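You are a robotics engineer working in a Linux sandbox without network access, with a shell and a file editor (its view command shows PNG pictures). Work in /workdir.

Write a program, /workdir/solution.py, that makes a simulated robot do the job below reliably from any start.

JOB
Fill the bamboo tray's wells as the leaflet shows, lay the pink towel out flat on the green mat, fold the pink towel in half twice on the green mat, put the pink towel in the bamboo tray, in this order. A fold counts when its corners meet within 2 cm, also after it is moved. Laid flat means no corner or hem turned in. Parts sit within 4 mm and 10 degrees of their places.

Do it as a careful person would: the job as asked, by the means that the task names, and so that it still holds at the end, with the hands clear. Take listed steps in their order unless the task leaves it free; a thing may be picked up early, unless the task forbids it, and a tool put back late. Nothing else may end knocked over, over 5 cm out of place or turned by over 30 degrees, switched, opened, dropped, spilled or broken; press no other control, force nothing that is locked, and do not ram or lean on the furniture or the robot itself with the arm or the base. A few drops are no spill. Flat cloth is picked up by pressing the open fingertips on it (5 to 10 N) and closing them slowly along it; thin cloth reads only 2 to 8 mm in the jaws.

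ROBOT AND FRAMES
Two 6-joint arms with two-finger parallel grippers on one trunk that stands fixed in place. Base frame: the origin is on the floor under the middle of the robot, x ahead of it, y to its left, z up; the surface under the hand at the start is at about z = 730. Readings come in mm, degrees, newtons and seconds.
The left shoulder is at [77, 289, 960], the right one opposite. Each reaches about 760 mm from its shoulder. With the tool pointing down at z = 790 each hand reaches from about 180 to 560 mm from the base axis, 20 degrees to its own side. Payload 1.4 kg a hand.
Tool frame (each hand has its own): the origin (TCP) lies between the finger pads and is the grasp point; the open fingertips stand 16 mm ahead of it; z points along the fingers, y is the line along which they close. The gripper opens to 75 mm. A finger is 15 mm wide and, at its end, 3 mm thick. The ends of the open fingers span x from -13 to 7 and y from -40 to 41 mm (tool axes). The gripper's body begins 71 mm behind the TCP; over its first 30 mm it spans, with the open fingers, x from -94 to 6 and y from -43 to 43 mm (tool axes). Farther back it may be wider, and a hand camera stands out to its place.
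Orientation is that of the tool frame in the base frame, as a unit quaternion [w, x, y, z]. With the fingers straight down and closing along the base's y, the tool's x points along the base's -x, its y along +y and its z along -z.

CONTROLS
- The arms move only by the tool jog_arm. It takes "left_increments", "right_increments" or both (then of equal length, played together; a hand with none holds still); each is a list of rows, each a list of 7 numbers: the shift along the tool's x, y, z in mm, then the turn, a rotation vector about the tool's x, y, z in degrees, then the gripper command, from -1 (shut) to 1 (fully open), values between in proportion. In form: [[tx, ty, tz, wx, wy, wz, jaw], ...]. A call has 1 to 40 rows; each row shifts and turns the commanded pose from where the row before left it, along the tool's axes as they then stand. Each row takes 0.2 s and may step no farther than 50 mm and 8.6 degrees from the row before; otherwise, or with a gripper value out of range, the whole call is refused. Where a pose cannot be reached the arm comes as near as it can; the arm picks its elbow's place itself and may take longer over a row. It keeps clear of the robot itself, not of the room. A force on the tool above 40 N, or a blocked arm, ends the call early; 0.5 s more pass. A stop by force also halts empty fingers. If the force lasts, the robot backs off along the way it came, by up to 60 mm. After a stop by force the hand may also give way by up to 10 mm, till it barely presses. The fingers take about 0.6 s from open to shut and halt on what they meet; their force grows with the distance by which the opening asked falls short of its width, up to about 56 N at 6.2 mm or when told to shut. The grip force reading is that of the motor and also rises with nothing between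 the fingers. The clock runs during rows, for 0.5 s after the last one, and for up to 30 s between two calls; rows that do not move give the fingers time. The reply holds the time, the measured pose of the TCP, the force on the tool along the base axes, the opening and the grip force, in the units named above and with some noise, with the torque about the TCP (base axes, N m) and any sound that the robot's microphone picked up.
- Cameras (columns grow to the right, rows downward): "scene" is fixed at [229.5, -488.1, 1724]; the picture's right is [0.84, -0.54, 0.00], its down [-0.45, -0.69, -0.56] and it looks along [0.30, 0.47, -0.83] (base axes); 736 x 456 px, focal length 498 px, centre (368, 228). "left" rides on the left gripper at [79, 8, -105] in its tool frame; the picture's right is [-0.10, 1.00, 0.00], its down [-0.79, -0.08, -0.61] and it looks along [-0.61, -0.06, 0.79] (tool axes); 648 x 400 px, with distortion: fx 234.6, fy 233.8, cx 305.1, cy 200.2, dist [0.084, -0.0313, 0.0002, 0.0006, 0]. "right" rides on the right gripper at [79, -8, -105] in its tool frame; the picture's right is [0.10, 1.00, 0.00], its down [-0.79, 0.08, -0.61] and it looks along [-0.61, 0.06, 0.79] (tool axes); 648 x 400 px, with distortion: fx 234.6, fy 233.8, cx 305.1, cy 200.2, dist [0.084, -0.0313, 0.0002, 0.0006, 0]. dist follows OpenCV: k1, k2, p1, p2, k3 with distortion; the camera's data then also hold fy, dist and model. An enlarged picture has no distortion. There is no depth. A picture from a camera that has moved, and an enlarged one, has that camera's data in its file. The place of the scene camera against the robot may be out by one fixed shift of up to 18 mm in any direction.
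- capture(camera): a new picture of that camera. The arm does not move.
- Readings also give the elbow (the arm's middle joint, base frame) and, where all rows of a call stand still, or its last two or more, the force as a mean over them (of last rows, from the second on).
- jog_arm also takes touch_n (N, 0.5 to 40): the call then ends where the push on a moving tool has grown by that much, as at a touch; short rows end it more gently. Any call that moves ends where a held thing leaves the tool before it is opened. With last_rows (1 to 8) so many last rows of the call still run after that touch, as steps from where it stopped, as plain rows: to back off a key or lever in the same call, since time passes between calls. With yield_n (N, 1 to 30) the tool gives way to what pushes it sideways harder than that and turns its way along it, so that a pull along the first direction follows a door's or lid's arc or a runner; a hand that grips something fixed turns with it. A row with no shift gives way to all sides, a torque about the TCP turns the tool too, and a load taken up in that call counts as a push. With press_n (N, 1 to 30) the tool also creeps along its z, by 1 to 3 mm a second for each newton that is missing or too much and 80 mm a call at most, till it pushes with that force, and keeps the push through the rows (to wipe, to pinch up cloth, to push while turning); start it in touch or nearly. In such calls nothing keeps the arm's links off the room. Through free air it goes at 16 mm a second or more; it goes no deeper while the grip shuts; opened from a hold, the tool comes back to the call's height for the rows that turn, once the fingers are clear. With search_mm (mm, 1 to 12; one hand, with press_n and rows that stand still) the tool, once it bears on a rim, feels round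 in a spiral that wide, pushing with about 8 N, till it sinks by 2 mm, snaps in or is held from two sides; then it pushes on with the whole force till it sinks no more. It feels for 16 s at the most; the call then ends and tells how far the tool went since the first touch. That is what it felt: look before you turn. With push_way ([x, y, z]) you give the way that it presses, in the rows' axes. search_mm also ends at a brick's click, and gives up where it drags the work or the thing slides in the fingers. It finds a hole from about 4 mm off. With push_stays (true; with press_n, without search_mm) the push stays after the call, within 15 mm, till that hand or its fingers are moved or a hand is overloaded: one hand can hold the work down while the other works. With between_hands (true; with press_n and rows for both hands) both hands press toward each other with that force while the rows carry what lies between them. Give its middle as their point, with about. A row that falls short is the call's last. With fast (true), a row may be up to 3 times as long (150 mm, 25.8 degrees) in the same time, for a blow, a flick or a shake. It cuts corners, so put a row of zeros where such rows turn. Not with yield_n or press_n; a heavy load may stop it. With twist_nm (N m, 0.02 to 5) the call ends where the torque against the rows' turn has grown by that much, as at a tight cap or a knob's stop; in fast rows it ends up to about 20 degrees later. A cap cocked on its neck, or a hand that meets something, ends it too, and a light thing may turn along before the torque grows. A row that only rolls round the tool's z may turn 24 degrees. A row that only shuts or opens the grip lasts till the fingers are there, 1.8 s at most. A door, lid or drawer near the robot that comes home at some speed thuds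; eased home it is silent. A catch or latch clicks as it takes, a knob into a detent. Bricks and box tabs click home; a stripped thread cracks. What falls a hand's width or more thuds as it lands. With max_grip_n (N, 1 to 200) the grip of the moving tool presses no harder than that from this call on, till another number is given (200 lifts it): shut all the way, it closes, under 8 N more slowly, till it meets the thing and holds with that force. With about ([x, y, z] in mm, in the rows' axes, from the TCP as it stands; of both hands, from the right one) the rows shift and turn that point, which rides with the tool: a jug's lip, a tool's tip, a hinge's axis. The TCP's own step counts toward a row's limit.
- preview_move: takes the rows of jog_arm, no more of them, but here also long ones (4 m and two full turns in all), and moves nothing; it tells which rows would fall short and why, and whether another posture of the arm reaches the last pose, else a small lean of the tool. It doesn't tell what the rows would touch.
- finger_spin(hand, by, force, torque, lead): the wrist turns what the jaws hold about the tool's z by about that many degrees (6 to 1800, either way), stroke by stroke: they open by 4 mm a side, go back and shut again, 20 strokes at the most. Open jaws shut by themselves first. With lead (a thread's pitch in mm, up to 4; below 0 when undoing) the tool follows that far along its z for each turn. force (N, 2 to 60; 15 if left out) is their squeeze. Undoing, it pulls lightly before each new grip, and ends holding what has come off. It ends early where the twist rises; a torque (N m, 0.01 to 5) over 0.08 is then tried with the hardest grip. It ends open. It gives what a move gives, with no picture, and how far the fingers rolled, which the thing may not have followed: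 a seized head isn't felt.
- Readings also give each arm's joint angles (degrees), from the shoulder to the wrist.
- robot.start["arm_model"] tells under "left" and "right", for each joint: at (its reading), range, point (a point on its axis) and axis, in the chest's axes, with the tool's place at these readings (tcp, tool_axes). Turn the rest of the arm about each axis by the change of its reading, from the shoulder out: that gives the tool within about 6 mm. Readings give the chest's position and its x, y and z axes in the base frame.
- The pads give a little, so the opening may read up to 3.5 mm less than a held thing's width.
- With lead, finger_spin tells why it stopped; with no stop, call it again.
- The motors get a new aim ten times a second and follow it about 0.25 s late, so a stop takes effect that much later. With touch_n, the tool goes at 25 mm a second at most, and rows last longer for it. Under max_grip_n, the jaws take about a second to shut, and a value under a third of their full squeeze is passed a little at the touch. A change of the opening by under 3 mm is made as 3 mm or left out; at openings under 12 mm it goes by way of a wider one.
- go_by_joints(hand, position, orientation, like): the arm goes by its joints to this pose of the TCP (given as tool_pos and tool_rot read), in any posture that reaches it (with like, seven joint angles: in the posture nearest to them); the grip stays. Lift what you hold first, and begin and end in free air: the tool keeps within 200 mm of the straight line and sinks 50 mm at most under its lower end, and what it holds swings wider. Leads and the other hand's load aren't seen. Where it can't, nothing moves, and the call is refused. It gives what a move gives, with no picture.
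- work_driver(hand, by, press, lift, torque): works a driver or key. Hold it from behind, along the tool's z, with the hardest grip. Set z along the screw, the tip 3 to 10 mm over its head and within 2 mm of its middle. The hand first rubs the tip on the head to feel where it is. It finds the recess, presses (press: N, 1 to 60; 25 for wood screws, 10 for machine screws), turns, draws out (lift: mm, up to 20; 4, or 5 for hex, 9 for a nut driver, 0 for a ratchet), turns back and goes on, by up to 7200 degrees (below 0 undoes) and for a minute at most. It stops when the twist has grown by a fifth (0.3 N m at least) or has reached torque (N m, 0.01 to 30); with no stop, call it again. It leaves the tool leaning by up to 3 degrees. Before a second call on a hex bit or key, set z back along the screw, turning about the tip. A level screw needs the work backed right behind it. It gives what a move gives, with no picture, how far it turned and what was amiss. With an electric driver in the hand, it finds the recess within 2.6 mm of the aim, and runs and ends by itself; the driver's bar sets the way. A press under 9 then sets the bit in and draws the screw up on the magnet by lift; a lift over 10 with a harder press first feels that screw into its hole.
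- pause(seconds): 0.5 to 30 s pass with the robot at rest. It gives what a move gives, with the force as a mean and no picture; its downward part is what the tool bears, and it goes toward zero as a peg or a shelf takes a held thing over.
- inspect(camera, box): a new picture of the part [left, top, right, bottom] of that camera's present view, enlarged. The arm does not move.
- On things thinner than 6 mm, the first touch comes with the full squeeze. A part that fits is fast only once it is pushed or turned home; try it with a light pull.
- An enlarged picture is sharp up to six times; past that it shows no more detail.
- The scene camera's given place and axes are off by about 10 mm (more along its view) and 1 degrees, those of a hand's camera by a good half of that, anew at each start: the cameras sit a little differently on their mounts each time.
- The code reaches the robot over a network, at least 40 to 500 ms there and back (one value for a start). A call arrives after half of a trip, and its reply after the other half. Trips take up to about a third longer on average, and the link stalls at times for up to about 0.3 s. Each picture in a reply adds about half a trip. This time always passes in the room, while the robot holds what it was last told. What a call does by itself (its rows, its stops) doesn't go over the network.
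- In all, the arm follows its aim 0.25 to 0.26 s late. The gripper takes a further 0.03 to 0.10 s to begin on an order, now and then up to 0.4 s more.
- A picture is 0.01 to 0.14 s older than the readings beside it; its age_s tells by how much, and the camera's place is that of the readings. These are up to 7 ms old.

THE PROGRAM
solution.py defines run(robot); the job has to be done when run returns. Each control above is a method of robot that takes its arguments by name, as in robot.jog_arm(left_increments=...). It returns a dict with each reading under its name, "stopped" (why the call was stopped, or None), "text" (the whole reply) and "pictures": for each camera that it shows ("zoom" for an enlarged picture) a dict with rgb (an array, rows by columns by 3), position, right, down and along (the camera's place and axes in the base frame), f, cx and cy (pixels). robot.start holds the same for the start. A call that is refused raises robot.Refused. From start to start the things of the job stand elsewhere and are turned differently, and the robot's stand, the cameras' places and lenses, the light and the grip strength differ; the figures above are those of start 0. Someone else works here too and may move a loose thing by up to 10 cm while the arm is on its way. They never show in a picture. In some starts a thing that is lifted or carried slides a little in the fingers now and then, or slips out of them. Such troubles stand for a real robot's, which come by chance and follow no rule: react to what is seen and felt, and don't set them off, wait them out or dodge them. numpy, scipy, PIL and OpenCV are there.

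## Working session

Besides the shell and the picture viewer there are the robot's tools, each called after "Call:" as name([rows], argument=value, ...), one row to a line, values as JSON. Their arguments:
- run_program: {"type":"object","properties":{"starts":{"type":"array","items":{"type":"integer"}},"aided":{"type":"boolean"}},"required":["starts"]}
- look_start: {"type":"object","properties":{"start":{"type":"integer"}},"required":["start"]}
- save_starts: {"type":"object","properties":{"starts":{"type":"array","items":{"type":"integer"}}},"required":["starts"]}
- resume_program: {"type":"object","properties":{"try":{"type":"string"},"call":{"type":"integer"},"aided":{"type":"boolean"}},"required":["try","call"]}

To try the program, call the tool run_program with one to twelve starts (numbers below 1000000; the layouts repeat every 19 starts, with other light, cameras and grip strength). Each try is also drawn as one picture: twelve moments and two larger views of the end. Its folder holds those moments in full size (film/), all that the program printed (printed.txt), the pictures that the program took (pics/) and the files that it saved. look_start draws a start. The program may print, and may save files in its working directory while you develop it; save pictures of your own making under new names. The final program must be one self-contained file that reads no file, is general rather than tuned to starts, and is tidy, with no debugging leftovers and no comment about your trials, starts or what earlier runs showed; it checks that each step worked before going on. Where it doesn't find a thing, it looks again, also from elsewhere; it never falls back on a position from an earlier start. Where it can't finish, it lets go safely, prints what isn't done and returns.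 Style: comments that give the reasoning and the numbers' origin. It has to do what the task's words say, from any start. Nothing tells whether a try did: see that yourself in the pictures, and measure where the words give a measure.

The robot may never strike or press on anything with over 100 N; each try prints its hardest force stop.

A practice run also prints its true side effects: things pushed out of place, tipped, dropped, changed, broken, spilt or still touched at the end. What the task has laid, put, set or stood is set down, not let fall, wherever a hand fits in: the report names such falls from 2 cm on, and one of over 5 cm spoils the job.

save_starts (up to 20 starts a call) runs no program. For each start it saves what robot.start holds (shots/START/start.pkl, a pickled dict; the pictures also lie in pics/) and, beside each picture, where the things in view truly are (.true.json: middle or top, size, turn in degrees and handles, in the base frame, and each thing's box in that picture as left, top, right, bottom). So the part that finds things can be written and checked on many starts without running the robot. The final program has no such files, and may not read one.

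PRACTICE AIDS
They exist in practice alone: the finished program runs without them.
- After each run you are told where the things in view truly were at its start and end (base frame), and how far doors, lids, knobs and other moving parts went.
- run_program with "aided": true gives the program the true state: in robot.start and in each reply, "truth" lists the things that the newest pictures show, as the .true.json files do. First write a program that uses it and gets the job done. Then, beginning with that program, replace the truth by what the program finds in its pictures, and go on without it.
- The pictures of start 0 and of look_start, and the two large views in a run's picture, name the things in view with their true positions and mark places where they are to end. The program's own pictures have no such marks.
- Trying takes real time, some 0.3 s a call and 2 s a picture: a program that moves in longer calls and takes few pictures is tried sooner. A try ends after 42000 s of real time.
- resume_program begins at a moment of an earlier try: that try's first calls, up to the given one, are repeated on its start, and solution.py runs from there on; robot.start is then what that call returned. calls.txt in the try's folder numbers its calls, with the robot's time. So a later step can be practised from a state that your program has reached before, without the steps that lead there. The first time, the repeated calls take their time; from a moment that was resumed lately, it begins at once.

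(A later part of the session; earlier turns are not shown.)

Call:
run_program(starts=[59,61,64,65,67,68,69,70,71,73,75,77], aided=true)

```text
start 59: the program ran to its end; ended at 1288 s after 657 calls; force stops 0; side effects: none; picture: runs/104_start59/film.png
truly, at the start (base frame, mm): base coat bottle middle [435.0, -405.0, 772.0], turned -90.0 degrees; colour coat bottle middle [370.0, -355.0, 772.0], turned -90.0 degrees; gloss coat bottle middle [305.0, -305.0, 772.0], turned -90.0 degrees; nail oil bottle middle [440.0, -305.0, 772.0], turned -90.0 degrees; sanding block middle [300.0, -403.0, 772.0], turned -90.0 degrees; pink towel middle [510.0, 143.0, 754.0], its own corners [[581.0, 228.0, 733.0], [466.0, 157.0, 733.0], [403.0, 98.0, 735.0], [661.0, 161.0, 738.0]], 28% lying open; green mat top [510.0, -35.0, 730.0], turned 90.0 degrees; bamboo tray top [373.0, -355.0, 735.0], turned -90.0 degrees; bamboo tray middle [400.0, -355.0, 743.0], turned -90.0 degrees; swatch stick middle [474.0, -568.0, 748.0], turned 89.0 degrees; swatch stick middle [508.0, -568.0, 748.0], turned 90.0 degrees; swatch stick middle [541.0, -568.0, 748.0], turned 91.0 degrees; swatch stick middle [579.0, -568.0, 748.0], turned 89.0 degrees; leaflet middle [699.0, -78.0, 863.0], turned -85.0 degrees
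truly, at the end (base frame, mm): base coat bottle middle [537.0, -277.0, 775.0], turned -90.0 degrees; colour coat bottle middle [537.0, -317.0, 775.0], turned -90.0 degrees; gloss coat bottle middle [537.0, -357.0, 775.0], turned -90.0 degrees; nail oil bottle middle [535.0, -397.0, 775.0], turned -92.0 degrees; sanding block middle [537.0, -436.0, 775.0], turned -90.0 degrees; pink towel middle [374.0, -346.0, 747.0], its own corners [[488.0, -290.0, 743.0], [472.0, -284.0, 751.0], [458.0, -285.0, 757.0], [483.0, -299.0, 738.0]], 27% lying open; green mat top [510.0, -35.0, 730.0], turned 90.0 degrees; bamboo tray top [374.0, -355.0, 735.0], turned -90.0 degrees; bamboo tray middle [400.0, -355.0, 743.0], turned -90.0 degrees; swatch stick middle [474.0, -568.0, 748.0], turned 89.0 degrees; swatch stick middle [508.0, -568.0, 748.0], turned 90.0 degrees; swatch stick middle [541.0, -568.0, 748.0], turned 91.0 degrees; stick rest middle [560.0, -570.0, 737.0], turned -90.0 degrees; swatch stick middle [579.0, -568.0, 748.0], turned 89.0 degrees
The job is done.

start 61: the program ran to its end; ended at 1026 s after 583 calls; force stops 0; side effects: none; picture: runs/104_start61/film.png
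truly, at the start (base frame, mm): base coat bottle middle [378.0, -283.0, 772.0], turned -175.0 degrees; colour coat bottle middle [422.0, -214.0, 772.0], turned -175.0 degrees; gloss coat bottle middle [466.0, -145.0, 772.0], turned -175.0 degrees; nail oil bottle middle [479.0, -279.0, 772.0], turned -175.0 degrees; sanding block middle [368.0, -149.0, 772.0], turned -175.0 degrees; pink towel middle [493.0, 240.0, 751.0], its own corners [[572.0, 317.0, 733.0], [453.0, 256.0, 732.0], [382.0, 179.0, 733.0], [642.0, 247.0, 733.0]], 29% lying open; green mat top [510.0, 15.0, 730.0], turned 90.0 degrees; bamboo tray top [423.0, -217.0, 735.0], turned -175.0 degrees; swatch stick middle [474.0, -518.0, 748.0], turned 89.0 degrees; swatch stick middle [508.0, -518.0, 748.0], turned 90.0 degrees; bamboo tray middle [425.0, -244.0, 743.0], turned -175.0 degrees; swatch stick middle [542.0, -518.0, 748.0], turned 91.0 degrees; stick rest middle [560.0, -520.0, 737.0], turned -90.0 degrees; swatch stick middle [579.0, -518.0, 748.0], turned 89.0 degrees; swatch stick middle [613.0, -518.0, 748.0], turned 90.0 degrees
truly, at the end (base frame, mm): base coat bottle middle [515.0, -373.0, 775.0], turned -174.0 degrees; colour coat bottle middle [476.0, -376.0, 775.0], turned -175.0 degrees; gloss coat bottle middle [434.0, -379.0, 775.0], turned -175.0 degrees; nail oil bottle middle [396.0, -384.0, 775.0], turned -175.0 degrees; sanding block middle [358.0, -387.0, 775.0], turned -175.0 degrees; pink towel middle [430.0, -209.0, 747.0], its own corners [[504.0, -321.0, 738.0], [497.0, -284.0, 742.0], [488.0, -292.0, 738.0], [499.0, -303.0, 751.0]], 27% lying open; green mat top [510.0, 15.0, 730.0], turned 90.0 degrees; bamboo tray top [423.0, -217.0, 735.0], turned -175.0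 degrees; bamboo tray middle [425.0, -244.0, 743.0], turned -175.0 degrees; swatch stick middle [474.0, -518.0, 748.0], turned 89.0 degrees; swatch stick middle [508.0, -518.0, 748.0], turned 90.0 degrees; swatch stick middle [542.0, -518.0, 748.0], turned 91.0 degrees; stick rest middle [560.0, -520.0, 737.0], turned -90.0 degrees; swatch stick middle [579.0, -518.0, 748.0], turned 89.0 degrees; swatch stick middle [613.0, -518.0, 748.0], turned 90.0 degrees
The job is done.

start 64: the program ran to its end; ended at 1126 s after 590 calls; force stops 0; side effects: none; picture: runs/104_start64/film.png
truly, at the start (base frame, mm): base coat bottle middle [501.0, -246.0, 772.0], turned -76.0 degrees; colour coat bottle middle [426.0, -213.0, 772.0], turned -76.0 degrees; gloss coat bottle middle [351.0, -181.0, 772.0], turned -76.0 degrees; nail oil bottle middle [481.0, -148.0, 772.0], turned -76.0 degrees; sanding block middle [370.0, -277.0, 772.0], turned -76.0 degrees; pink towel middle [501.0, 299.0, 754.0], its own corners [[580.0, 365.0, 733.0], [453.0, 321.0, 733.0], [381.0, 274.0, 733.0], [647.0, 277.0, 737.0]], 26% lying open; green mat top [560.0, 65.0, 730.0], turned 90.0 degrees; bamboo tray top [429.0, -213.0, 735.0], turned -76.0 degrees; swatch stick middle [524.0, -468.0, 748.0], turned 89.0 degrees; swatch stick middle [558.0, -468.0, 748.0], turned 90.0 degrees; swatch stick middle [591.0, -468.0, 748.0], turned 91.0 degrees; bamboo tray middle [455.0, -206.0, 743.0], turned -76.0 degrees; stick rest middle [610.0, -470.0, 737.0], turned -90.0 degrees; swatch stick middle [629.0, -468.0, 748.0], turned 89.0 degrees; fan stand middle [575.0, -685.0, 762.0], turned -90.0 degrees
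truly, at the end (base frame, mm): base coat bottle middle [568.0, -97.0, 775.0], turned -76.0 degrees; colour coat bottle middle [577.0, -136.0, 775.0], turned -76.0 degrees; gloss coat bottle middle [588.0, -175.0, 775.0], turned -76.0 degrees; nail oil bottle middle [597.0, -212.0, 775.0], turned -76.0 degrees; sanding block middle [606.0, -250.0, 775.0], turned -75.0 degrees; pink towel middle [430.0, -206.0, 749.0], its own corners [[495.0, -113.0, 738.0], [519.0, -116.0, 742.0], [510.0, -130.0, 756.0], [515.0, -133.0, 738.0]], 26% lying open; green mat top [560.0, 65.0, 730.0], turned 90.0 degrees; bamboo tray top [429.0, -213.0, 735.0], turned -76.0 degrees; swatch stick middle [524.0, -468.0, 748.0], turned 89.0 degrees; swatch stick middle [558.0, -468.0, 748.0], turned 90.0 degrees; bamboo tray middle [455.0, -206.0, 743.0], turned -76.0 degrees; swatch stick middle [591.0, -468.0, 748.0], turned 91.0 degrees; stick rest middle [610.0, -470.0, 737.0], turned -90.0 degrees; swatch stick middle [629.0, -468.0, 748.0], turned 89.0 degrees
The job is done.

start 65: the program ran to its end; ended at 1435 s after 765 calls; force stops 0; side effects: none; picture: runs/104_start65/film.png
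truly, at the start (base frame, mm): base coat bottle middle [435.0, -128.0, 772.0], turned 161.0 degrees; colour coat bottle middle [504.0, -83.0, 772.0], turned 161.0 degrees; gloss coat bottle middle [572.0, -37.0, 772.0], turned 161.0 degrees; nail oil bottle middle [528.0, -165.0, 772.0], turned 161.0 degrees; sanding block middle [481.0, -1.0, 772.0], turned 161.0 degrees; pink towel middle [535.0, 327.0, 752.0], its own corners [[610.0, 407.0, 733.0], [486.0, 353.0, 734.0], [418.0, 314.0, 733.0], [691.0, 312.0, 734.0]], 29% lying open; green mat top [560.0, 115.0, 730.0], turned 90.0 degrees; bamboo tray top [503.0, -86.0, 735.0], turned 161.0 degrees; swatch stick middle [524.0, -418.0, 748.0], turned 89.0 degrees; swatch stick middle [558.0, -418.0, 748.0], turned 90.0 degrees; swatch stick middle [591.0, -418.0, 748.0], turned 91.0 degrees; stick rest middle [610.0, -420.0, 737.0], turned -90.0 degrees; swatch stick middle [629.0, -418.0, 748.0], turned 89.0 degrees; bamboo tray middle [494.0, -111.0, 743.0], turned 161.0 degrees; fan stand middle [575.0, -635.0, 762.0], turned -90.0 degrees; swatch stick middle [663.0, -418.0, 748.0], turned 90.0 degrees
truly, at the end (base frame, mm): base coat bottle middle [525.0, -266.0, 775.0], turned 159.0 degrees; colour coat bottle middle [487.0, -252.0, 775.0], turned 161.0 degrees; gloss coat bottle middle [447.0, -239.0, 775.0], turned 160.0 degrees; nail oil bottle middle [411.0, -227.0, 775.0], turned 163.0 degrees; sanding block middle [374.0, -214.0, 775.0], turned 161.0 degrees; pink towel middle [518.0, -84.0, 749.0], its own corners [[517.0, -212.0, 743.0], [522.0, -201.0, 753.0], [523.0, -195.0, 758.0], [515.0, -199.0, 738.0]], 26% lying open; green mat top [560.0, 115.0, 730.0], turned 90.0 degrees; bamboo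 tray top [503.0, -86.0, 735.0], turned 161.0 degrees; swatch stick middle [524.0, -418.0, 748.0], turned 89.0 degrees; swatch stick middle [558.0, -418.0, 748.0], turned 90.0 degrees; swatch stick middle [591.0, -418.0, 748.0], turned 91.0 degrees; bamboo tray middle [494.0, -111.0, 743.0], turned 161.0 degrees; stick rest middle [610.0, -420.0, 737.0], turned -90.0 degrees; swatch stick middle [629.0, -418.0, 748.0], turned 89.0 degrees
Not done: the towel is not folded and in the tray (the towel does not come to lie as it should).

start 67: the program ran to its end; ended at 853 s after 475 calls; force stops 0; side effects: none; picture: runs/104_start67/film.png
truly, at the start (base frame, mm): base coat bottle middle [385.0, -305.0, 772.0], turned -90.0 degrees; colour coat bottle middle [320.0, -255.0, 772.0], turned -90.0 degrees; gloss coat bottle middle [255.0, -205.0, 772.0], turned -90.0 degrees; nail oil bottle middle [390.0, -205.0, 772.0], turned -90.0 degrees; sanding block middle [250.0, -303.0, 772.0], turned -90.0 degrees; pink towel middle [464.0, 267.0, 753.0], its own corners [[515.0, 359.0, 733.0], [412.0, 275.0, 733.0], [356.0, 193.0, 733.0], [628.0, 304.0, 733.0]], 31% lying open; green mat top [460.0, 65.0, 730.0], turned 90.0 degrees; bamboo tray top [323.0, -255.0, 735.0], turned -90.0 degrees; bamboo tray middle [350.0, -255.0, 743.0], turned -90.0 degrees; leaflet middle [680.0, 59.0, 863.0], turned -105.0 degrees; swatch stick middle [424.0, -468.0, 748.0], turned 89.0 degrees; swatch stick middle [458.0, -468.0, 748.0], turned 90.0 degrees; swatch stick middle [491.0, -468.0, 748.0], turned 91.0 degrees
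truly, at the end (base frame, mm): base coat bottle middle [485.0, -177.0, 775.0], turned -90.0 degrees; colour coat bottle middle [485.0, -218.0, 775.0], turned -90.0 degrees; gloss coat bottle middle [486.0, -257.0, 775.0], turned -91.0 degrees; nail oil bottle middle [487.0, -298.0, 775.0], turned -90.0 degrees; sanding block middle [485.0, -335.0, 775.0], turned -90.0 degrees; pink towel middle [331.0, -255.0, 748.0], its own corners [[417.0, -186.0, 757.0], [429.0, -197.0, 738.0], [436.0, -192.0, 744.0], [423.0, -175.0, 747.0]], 27% lying open; green mat top [460.0, 65.0, 730.0], turned 90.0 degrees; bamboo tray top [324.0, -255.0, 735.0], turned -90.0 degrees; swatch stick middle [424.0, -468.0, 748.0], turned 89.0 degrees; bamboo tray middle [350.0, -255.0, 743.0], turned -90.0 degrees; swatch stick middle [458.0, -468.0, 748.0], turned 90.0 degrees; swatch stick middle [491.0, -468.0, 748.0], turned 91.0 degrees; stick rest middle [510.0, -470.0, 737.0], turned -90.0 degrees; swatch stick middle [529.0, -468.0, 748.0], turned 89.0 degrees; swatch stick middle [563.0, -468.0, 748.0], turned 90.0 degrees; swatch stick middle [596.0, -468.0, 748.0], turned 91.0 degrees
The job is done.

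start 68: the program ran to its end; ended at 130 s after 100 calls; force stops 0; side effects: none; picture: runs/104_start68/film.png
truly, at the start (base frame, mm): base coat bottle middle [435.0, -255.0, 772.0], turned -90.0 degrees; colour coat bottle middle [370.0, -205.0, 772.0], turned -90.0 degrees; gloss coat bottle middle [305.0, -155.0, 772.0], turned -90.0 degrees; nail oil bottle middle [440.0, -155.0, 772.0], turned -90.0 degrees; sanding block middle [300.0, -253.0, 772.0], turned -90.0 degrees; pink towel middle [481.0, 290.0, 751.0], its own corners [[549.0, 379.0, 733.0], [456.0, 305.0, 733.0], [372.0, 226.0, 734.0], [632.0, 308.0, 739.0]], 30% lying open; green mat top [510.0, 115.0, 730.0], turned 90.0 degrees; bamboo tray top [373.0, -205.0, 735.0], turned -90.0 degrees; bamboo tray middle [400.0, -205.0, 743.0], turned -90.0 degrees; swatch stick middle [474.0, -418.0, 748.0], turned 89.0 degrees; swatch stick middle [508.0, -418.0, 748.0], turned 90.0 degrees; swatch stick middle [541.0, -418.0, 748.0], turned 91.0 degrees
truly, at the end (base frame, mm): base coat bottle middle [537.0, -128.0, 775.0], turned -90.0 degrees; colour coat bottle middle [537.0, -167.0, 775.0], turned -90.0 degrees; gloss coat bottle middle [482.0, -208.0, 772.0], turned -85.0 degrees; nail oil bottle middle [440.0, -155.0, 772.0], turned -90.0 degrees; sanding block middle [300.0, -253.0, 772.0], turned -90.0 degrees; pink towel middle [481.0, 290.0, 751.0], its own corners [[549.0, 379.0, 733.0], [456.0, 305.0, 733.0], [372.0, 226.0, 734.0], [632.0, 308.0, 739.0]], 30% lying open; green mat top [510.0, 115.0, 730.0], turned 90.0 degrees; bamboo tray top [374.0, -205.0, 735.0], turned -90.0 degrees; swatch stick middle [474.0, -418.0, 748.0], turned 89.0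 degrees; swatch stick middle [508.0, -418.0, 748.0], turned 90.0 degrees; bamboo tray middle [400.0, -205.0, 743.0], turned -90.0 degrees; swatch stick middle [541.0, -418.0, 748.0], turned 91.0 degrees; stick rest middle [560.0, -420.0, 737.0], turned -90.0 degrees; swatch stick middle [579.0, -418.0, 748.0], turned 89.0 degrees; swatch stick middle [613.0, -418.0, 748.0], turned 90.0 degrees; fan stand middle [525.0, -635.0, 762.0], turned -90.0 degrees
Not done: the wells are not all filled, and the towel is not folded and in the tray (the way is out of the right arm's reach).

start 69: the program ran to its end; ended at 1345 s after 710 calls; force stops 0; side effects: none; picture: runs/104_start69/film.png
truly, at the start (base frame, mm): base coat bottle middle [448.0, -383.0, 772.0], turned -88.0 degrees; colour coat bottle middle [381.0, -336.0, 772.0], turned -88.0 degrees; gloss coat bottle middle [314.0, -289.0, 772.0], turned -88.0 degrees; nail oil bottle middle [449.0, -283.0, 772.0], turned -88.0 degrees; sanding block middle [313.0, -387.0, 772.0], turned -88.0 degrees; pink towel middle [432.0, 149.0, 752.0], its own corners [[501.0, 236.0, 733.0], [386.0, 165.0, 733.0], [324.0, 108.0, 734.0], [585.0, 154.0, 733.0]], 28% lying open; green mat top [510.0, -35.0, 730.0], turned 90.0 degrees; bamboo tray top [385.0, -336.0, 735.0], turned -88.0 degrees; bamboo tray middle [411.0, -335.0, 743.0], turned -88.0 degrees
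truly, at the end (base frame, mm): base coat bottle middle [543.0, -252.0, 775.0], turned -87.0 degrees; colour coat bottle middle [545.0, -292.0, 775.0], turned -88.0 degrees; gloss coat bottle middle [548.0, -332.0, 775.0], turned -88.0 degrees; nail oil bottle middle [550.0, -371.0, 775.0], turned -89.0 degrees; sanding block middle [550.0, -409.0, 775.0], turned -88.0 degrees; pink towel middle [383.0, -335.0, 747.0], its own corners [[482.0, -279.0, 749.0], [489.0, -273.0, 741.0], [476.0, -275.0, 738.0], [477.0, -283.0, 756.0]], 27% lying open; green mat top [510.0, -35.0, 730.0], turned 90.0 degrees; bamboo tray top [385.0, -336.0, 735.0], turned -88.0 degrees; bamboo tray middle [411.0, -335.0, 743.0], turned -88.0 degrees; swatch stick middle [474.0, -568.0, 748.0], turned 89.0 degrees; swatch stick middle [508.0, -568.0, 748.0], turned 90.0 degrees; swatch stick middle [541.0, -568.0, 748.0], turned 91.0 degrees; stick rest middle [560.0, -570.0, 737.0], turned -90.0 degrees; swatch stick middle [579.0, -568.0, 748.0], turned 89.0 degrees
The job is done.

start 70: the program ran to its end; ended at 1241 s after 544 calls; force stops 0; side effects: none; picture: runs/104_start70/film.png
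truly, at the start (base frame, mm): base coat bottle middle [385.0, -305.0, 772.0], turned -90.0 degrees; colour coat bottle middle [320.0, -255.0, 772.0], turned -90.0 degrees; gloss coat bottle middle [255.0, -205.0, 772.0], turned -90.0 degrees; nail oil bottle middle [390.0, -205.0, 772.0], turned -90.0 degrees; sanding block middle [250.0, -303.0, 772.0], turned -90.0 degrees; pink towel middle [364.0, 247.0, 754.0], its own corners [[390.0, 349.0, 733.0], [308.0, 241.0, 733.0], [270.0, 169.0, 733.0], [502.0, 301.0, 733.0]], 26% lying open; green mat top [460.0, 65.0, 730.0], turned 90.0 degrees; bamboo tray top [324.0, -255.0, 735.0], turned -90.0 degrees; bamboo tray middle [350.0, -255.0, 743.0], turned -90.0 degrees; leaflet middle [680.0, -93.0, 863.0], turned -82.0 degrees; swatch stick middle [424.0, -468.0, 748.0], turned 89.0 degrees; swatch stick middle [458.0, -468.0, 748.0], turned 90.0 degrees; swatch stick middle [492.0, -468.0, 748.0], turned 91.0 degrees; swatch stick middle [529.0, -468.0, 748.0], turned 89.0 degrees
truly, at the end (base frame, mm): base coat bottle middle [485.0, -176.0, 775.0], turned -90.0 degrees; colour coat bottle middle [485.0, -218.0, 775.0], turned -90.0 degrees; gloss coat bottle middle [485.0, -257.0, 775.0], turned -91.0 degrees; nail oil bottle middle [485.0, -296.0, 775.0], turned -90.0 degrees; sanding block middle [485.0, -335.0, 775.0], turned -90.0 degrees; pink towel middle [330.0, -243.0, 748.0], its own corners [[422.0, -184.0, 755.0], [432.0, -199.0, 738.0], [442.0, -187.0, 742.0], [437.0, -182.0, 744.0]], 27% lying open; green mat top [460.0, 65.0, 730.0], turned 90.0 degrees; bamboo tray top [324.0, -255.0, 735.0], turned -90.0 degrees; swatch stick middle [424.0, -468.0, 748.0], turned 89.0 degrees; bamboo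 tray middle [350.0, -255.0, 743.0], turned -90.0 degrees; swatch stick middle [458.0, -468.0, 748.0], turned 90.0 degrees; swatch stick middle [492.0, -468.0, 748.0], turned 91.0 degrees; stick rest middle [510.0, -470.0, 737.0], turned -90.0 degrees; swatch stick middle [529.0, -468.0, 748.0], turned 89.0 degrees; swatch stick middle [563.0, -468.0, 748.0], turned 90.0 degrees; swatch stick middle [597.0, -468.0, 748.0], turned 91.0 degrees
The job is done.

start 71: the program ran to its end; ended at 1101 s after 575 calls; force stops 0; side effects: none; picture: runs/104_start71/film.png
truly, at the start (base frame, mm): base coat bottle middle [435.0, -205.0, 772.0], turned -90.0 degrees; colour coat bottle middle [370.0, -155.0, 772.0], turned -90.0 degrees; gloss coat bottle middle [305.0, -105.0, 772.0], turned -90.0 degrees; nail oil bottle middle [440.0, -105.0, 772.0], turned -90.0 degrees; sanding block middle [300.0, -203.0, 772.0], turned -90.0 degrees; pink towel middle [471.0, 362.0, 754.0], its own corners [[526.0, 454.0, 733.0], [417.0, 374.0, 733.0], [367.0, 295.0, 733.0], [621.0, 390.0, 733.0]], 28% lying open; green mat top [510.0, 165.0, 730.0], turned 90.0 degrees; bamboo tray top [373.0, -155.0, 735.0], turned -90.0 degrees; swatch stick middle [474.0, -368.0, 748.0], turned 89.0 degrees; swatch stick middle [508.0, -368.0, 748.0], turned 90.0 degrees; swatch stick middle [541.0, -368.0, 748.0], turned 91.0 degrees; stick rest middle [560.0, -370.0, 737.0], turned -90.0 degrees; swatch stick middle [579.0, -368.0, 748.0], turned 89.0 degrees; fan stand middle [525.0, -585.0, 762.0], turned -90.0 degrees; bamboo tray middle [400.0, -155.0, 743.0], turned -90.0 degrees; swatch stick middle [613.0, -368.0, 748.0], turned 90.0 degrees
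truly, at the end (base frame, mm): base coat bottle middle [537.0, -77.0, 775.0], turned -90.0 degrees; colour coat bottle middle [535.0, -118.0, 775.0], turned -88.0 degrees; gloss coat bottle middle [537.0, -158.0, 775.0], turned -90.0 degrees; nail oil bottle middle [537.0, -198.0, 775.0], turned -90.0 degrees; sanding block middle [536.0, -236.0, 775.0], turned -90.0 degrees; pink towel middle [378.0, -144.0, 748.0], its own corners [[480.0, -99.0, 755.0], [482.0, -110.0, 738.0], [498.0, -112.0, 743.0], [493.0, -106.0, 753.0]], 26% lying open; green mat top [510.0, 165.0, 730.0], turned 90.0 degrees; bamboo tray top [374.0, -155.0, 735.0], turned -90.0 degrees; swatch stick middle [474.0, -368.0, 748.0], turned 89.0 degrees; swatch stick middle [508.0, -368.0, 748.0], turned 90.0 degrees; swatch stick middle [541.0, -368.0, 748.0], turned 91.0 degrees; bamboo tray middle [400.0, -155.0, 743.0], turned -90.0 degrees; stick rest middle [560.0, -370.0, 737.0], turned -90.0 degrees; swatch stick middle [579.0, -368.0, 748.0], turned 89.0 degrees; fan stand middle [525.0, -585.0, 762.0], turned -90.0 degrees; swatch stick middle [613.0, -368.0, 748.0], turned 90.0 degrees
The job is done.

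start 73: the program ran to its end; ended at 1104 s after 508 calls; force stops 0; side effects: none; picture: runs/104_start73/film.png
truly, at the start (base frame, mm): base coat bottle middle [435.0, -255.0, 772.0], turned -90.0 degrees; colour coat bottle middle [370.0, -205.0, 772.0], turned -90.0 degrees; gloss coat bottle middle [305.0, -155.0, 772.0], turned -90.0 degrees; nail oil bottle middle [440.0, -155.0, 772.0], turned -90.0 degrees; sanding block middle [300.0, -253.0, 772.0], turned -90.0 degrees; pink towel middle [381.0, 297.0, 754.0], its own corners [[428.0, 390.0, 733.0], [327.0, 299.0, 733.0], [277.0, 234.0, 733.0], [517.0, 355.0, 736.0]], 26% lying open; green mat top [510.0, 115.0, 730.0], turned 90.0 degrees; bamboo tray top [373.0, -205.0, 735.0], turned -90.0 degrees; bamboo tray middle [400.0, -205.0, 743.0], turned -90.0 degrees; swatch stick middle [474.0, -418.0, 748.0], turned 89.0 degrees; swatch stick middle [508.0, -418.0, 748.0], turned 90.0 degrees; swatch stick middle [541.0, -418.0, 748.0], turned 91.0 degrees; leaflet middle [719.0, 132.0, 863.0], turned -87.0 degrees
truly, at the end (base frame, mm): base coat bottle middle [537.0, -127.0, 775.0], turned -90.0 degrees; colour coat bottle middle [537.0, -167.0, 775.0], turned -90.0 degrees; gloss coat bottle middle [537.0, -208.0, 775.0], turned -90.0 degrees; nail oil bottle middle [537.0, -248.0, 775.0], turned -90.0 degrees; sanding block middle [535.0, -285.0, 775.0], turned -90.0 degrees; pink towel middle [374.0, -197.0, 748.0], its own corners [[469.0, -142.0, 759.0], [477.0, -157.0, 738.0], [486.0, -149.0, 742.0], [478.0, -141.0, 750.0]], 25% lying open; green mat top [510.0, 115.0, 730.0], turned 90.0 degrees; bamboo tray top [374.0, -205.0, 735.0], turned -90.0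 degrees; swatch stick middle [474.0, -418.0, 748.0], turned 89.0 degrees; swatch stick middle [508.0, -418.0, 748.0], turned 90.0 degrees; bamboo tray middle [400.0, -205.0, 743.0], turned -90.0 degrees; swatch stick middle [541.0, -418.0, 748.0], turned 91.0 degrees; stick rest middle [560.0, -420.0, 737.0], turned -90.0 degrees; swatch stick middle [579.0, -418.0, 748.0], turned 89.0 degrees; swatch stick middle [613.0, -418.0, 748.0], turned 90.0 degrees; fan stand middle [525.0, -635.0, 762.0], turned -90.0 degrees
The job is done.

start 75: the program ran to its end; ended at 1173 s after 540 calls; force stops 0; side effects: none; picture: runs/104_start75/film.png
truly, at the start (base frame, mm): base coat bottle middle [385.0, -205.0, 772.0], turned -90.0 degrees; colour coat bottle middle [320.0, -155.0, 772.0], turned -90.0 degrees; gloss coat bottle middle [255.0, -105.0, 772.0], turned -90.0 degrees; nail oil bottle middle [390.0, -105.0, 772.0], turned -90.0 degrees; sanding block middle [250.0, -203.0, 772.0], turned -90.0 degrees; pink towel middle [319.0, 370.0, 753.0], its own corners [[370.0, 462.0, 733.0], [262.0, 378.0, 732.0], [214.0, 286.0, 733.0], [482.0, 399.0, 733.0]], 31% lying open; green mat top [460.0, 165.0, 730.0], turned 90.0 degrees; bamboo tray top [324.0, -155.0, 735.0], turned -90.0 degrees; swatch stick middle [424.0, -368.0, 748.0], turned 89.0 degrees; swatch stick middle [458.0, -368.0, 748.0], turned 90.0 degrees; swatch stick middle [492.0, -368.0, 748.0], turned 91.0 degrees; stick rest middle [510.0, -370.0, 737.0], turned -90.0 degrees; swatch stick middle [529.0, -368.0, 748.0], turned 89.0 degrees; fan stand middle [475.0, -585.0, 762.0], turned -90.0 degrees; bamboo tray middle [350.0, -155.0, 743.0], turned -90.0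 degrees; swatch stick middle [563.0, -368.0, 748.0], turned 90.0 degrees
truly, at the end (base frame, mm): base coat bottle middle [487.0, -77.0, 775.0], turned -90.0 degrees; colour coat bottle middle [487.0, -117.0, 775.0], turned -90.0 degrees; gloss coat bottle middle [486.0, -158.0, 775.0], turned -91.0 degrees; nail oil bottle middle [487.0, -197.0, 775.0], turned -90.0 degrees; sanding block middle [485.0, -234.0, 775.0], turned -90.0 degrees; pink towel middle [316.0, -148.0, 747.0], its own corners [[430.0, -96.0, 749.0], [424.0, -94.0, 744.0], [418.0, -94.0, 738.0], [413.0, -105.0, 757.0]], 26% lying open; green mat top [460.0, 165.0, 730.0], turned 90.0 degrees; bamboo tray top [324.0, -155.0, 735.0], turned -90.0 degrees; swatch stick middle [424.0, -368.0, 748.0], turned 89.0 degrees; swatch stick middle [458.0, -368.0, 748.0], turned 90.0 degrees; swatch stick middle [492.0, -368.0, 748.0], turned 91.0 degrees; stick rest middle [510.0, -370.0, 737.0], turned -90.0 degrees; swatch stick middle [529.0, -368.0, 748.0], turned 89.0 degrees; bamboo tray middle [350.0, -155.0, 743.0], turned -90.0 degrees; fan stand middle [475.0, -585.0, 762.0], turned -90.0 degrees; swatch stick middle [563.0, -368.0, 748.0], turned 90.0 degrees
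The job is done.

start 77: the program ran to its end; ended at 1940 s after 910 calls; force stops 0; side effects: none; picture: runs/104_start77/film.png
truly, at the start (base frame, mm): base coat bottle middle [385.0, -205.0, 772.0], turned -90.0 degrees; colour coat bottle middle [320.0, -155.0, 772.0], turned -90.0 degrees; gloss coat bottle middle [255.0, -105.0, 772.0], turned -90.0 degrees; nail oil bottle middle [390.0, -105.0, 772.0], turned -90.0 degrees; sanding block middle [250.0, -203.0, 772.0], turned -90.0 degrees; pink towel middle [406.0, 389.0, 754.0], its own corners [[463.0, 477.0, 733.0], [353.0, 400.0, 733.0], [303.0, 321.0, 733.0], [552.0, 417.0, 733.0]], 27% lying open; green mat top [460.0, 165.0, 730.0], turned 90.0 degrees; bamboo tray top [323.0, -155.0, 735.0], turned -90.0 degrees; bamboo tray middle [350.0, -155.0, 743.0], turned -90.0 degrees; swatch stick middle [424.0, -368.0, 748.0], turned 89.0 degrees; swatch stick middle [458.0, -368.0, 748.0], turned 90.0 degrees; swatch stick middle [491.0, -368.0, 748.0], turned 91.0 degrees; swatch stick middle [529.0, -368.0, 748.0], turned 89.0 degrees; stick rest middle [510.0, -370.0, 737.0], turned -90.0 degrees; swatch stick middle [563.0, -368.0, 748.0], turned 90.0 degrees; leaflet middle [697.0, 117.0, 863.0], turned -89.0 degrees
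truly, at the end (base frame, mm): base coat bottle middle [486.0, -78.0, 775.0], turned -88.0 degrees; colour coat bottle middle [487.0, -117.0, 775.0], turned -94.0 degrees; gloss coat bottle middle [487.0, -158.0, 775.0], turned -90.0 degrees; nail oil bottle middle [486.0, -198.0, 775.0], turned -90.0 degrees; sanding block middle [486.0, -235.0, 775.0], turned -90.0 degrees; pink towel middle [311.0, 266.0, 741.0], its own corners [[371.0, 271.0, 756.0], [359.0, 478.0, 733.0], [297.0, 430.0, 745.0], [317.0, 42.0, 746.0]], 43% lying open; green mat top [460.0, 165.0, 730.0], turned 90.0 degrees; bamboo tray top [324.0, -155.0, 735.0], turned -90.0 degrees; swatch stick middle [424.0, -368.0, 748.0], turned 89.0 degrees; swatch stick middle [458.0, -368.0, 748.0], turned 90.0 degrees; swatch stick middle [491.0, -368.0, 748.0], turned 91.0 degrees; stick rest middle [510.0, -370.0, 737.0], turned -90.0 degrees; swatch stick middle [529.0, -368.0, 748.0], turned 89.0 degrees; bamboo tray middle [350.0, -155.0, 743.0], turned -90.0 degrees; fan stand middle [475.0, -585.0, 762.0], turned -90.0 degrees; swatch stick middle [563.0, -368.0, 748.0], turned 90.0 degrees
Not done: the towel is not folded and in the tray (the towel does not come to lie as it should).
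```

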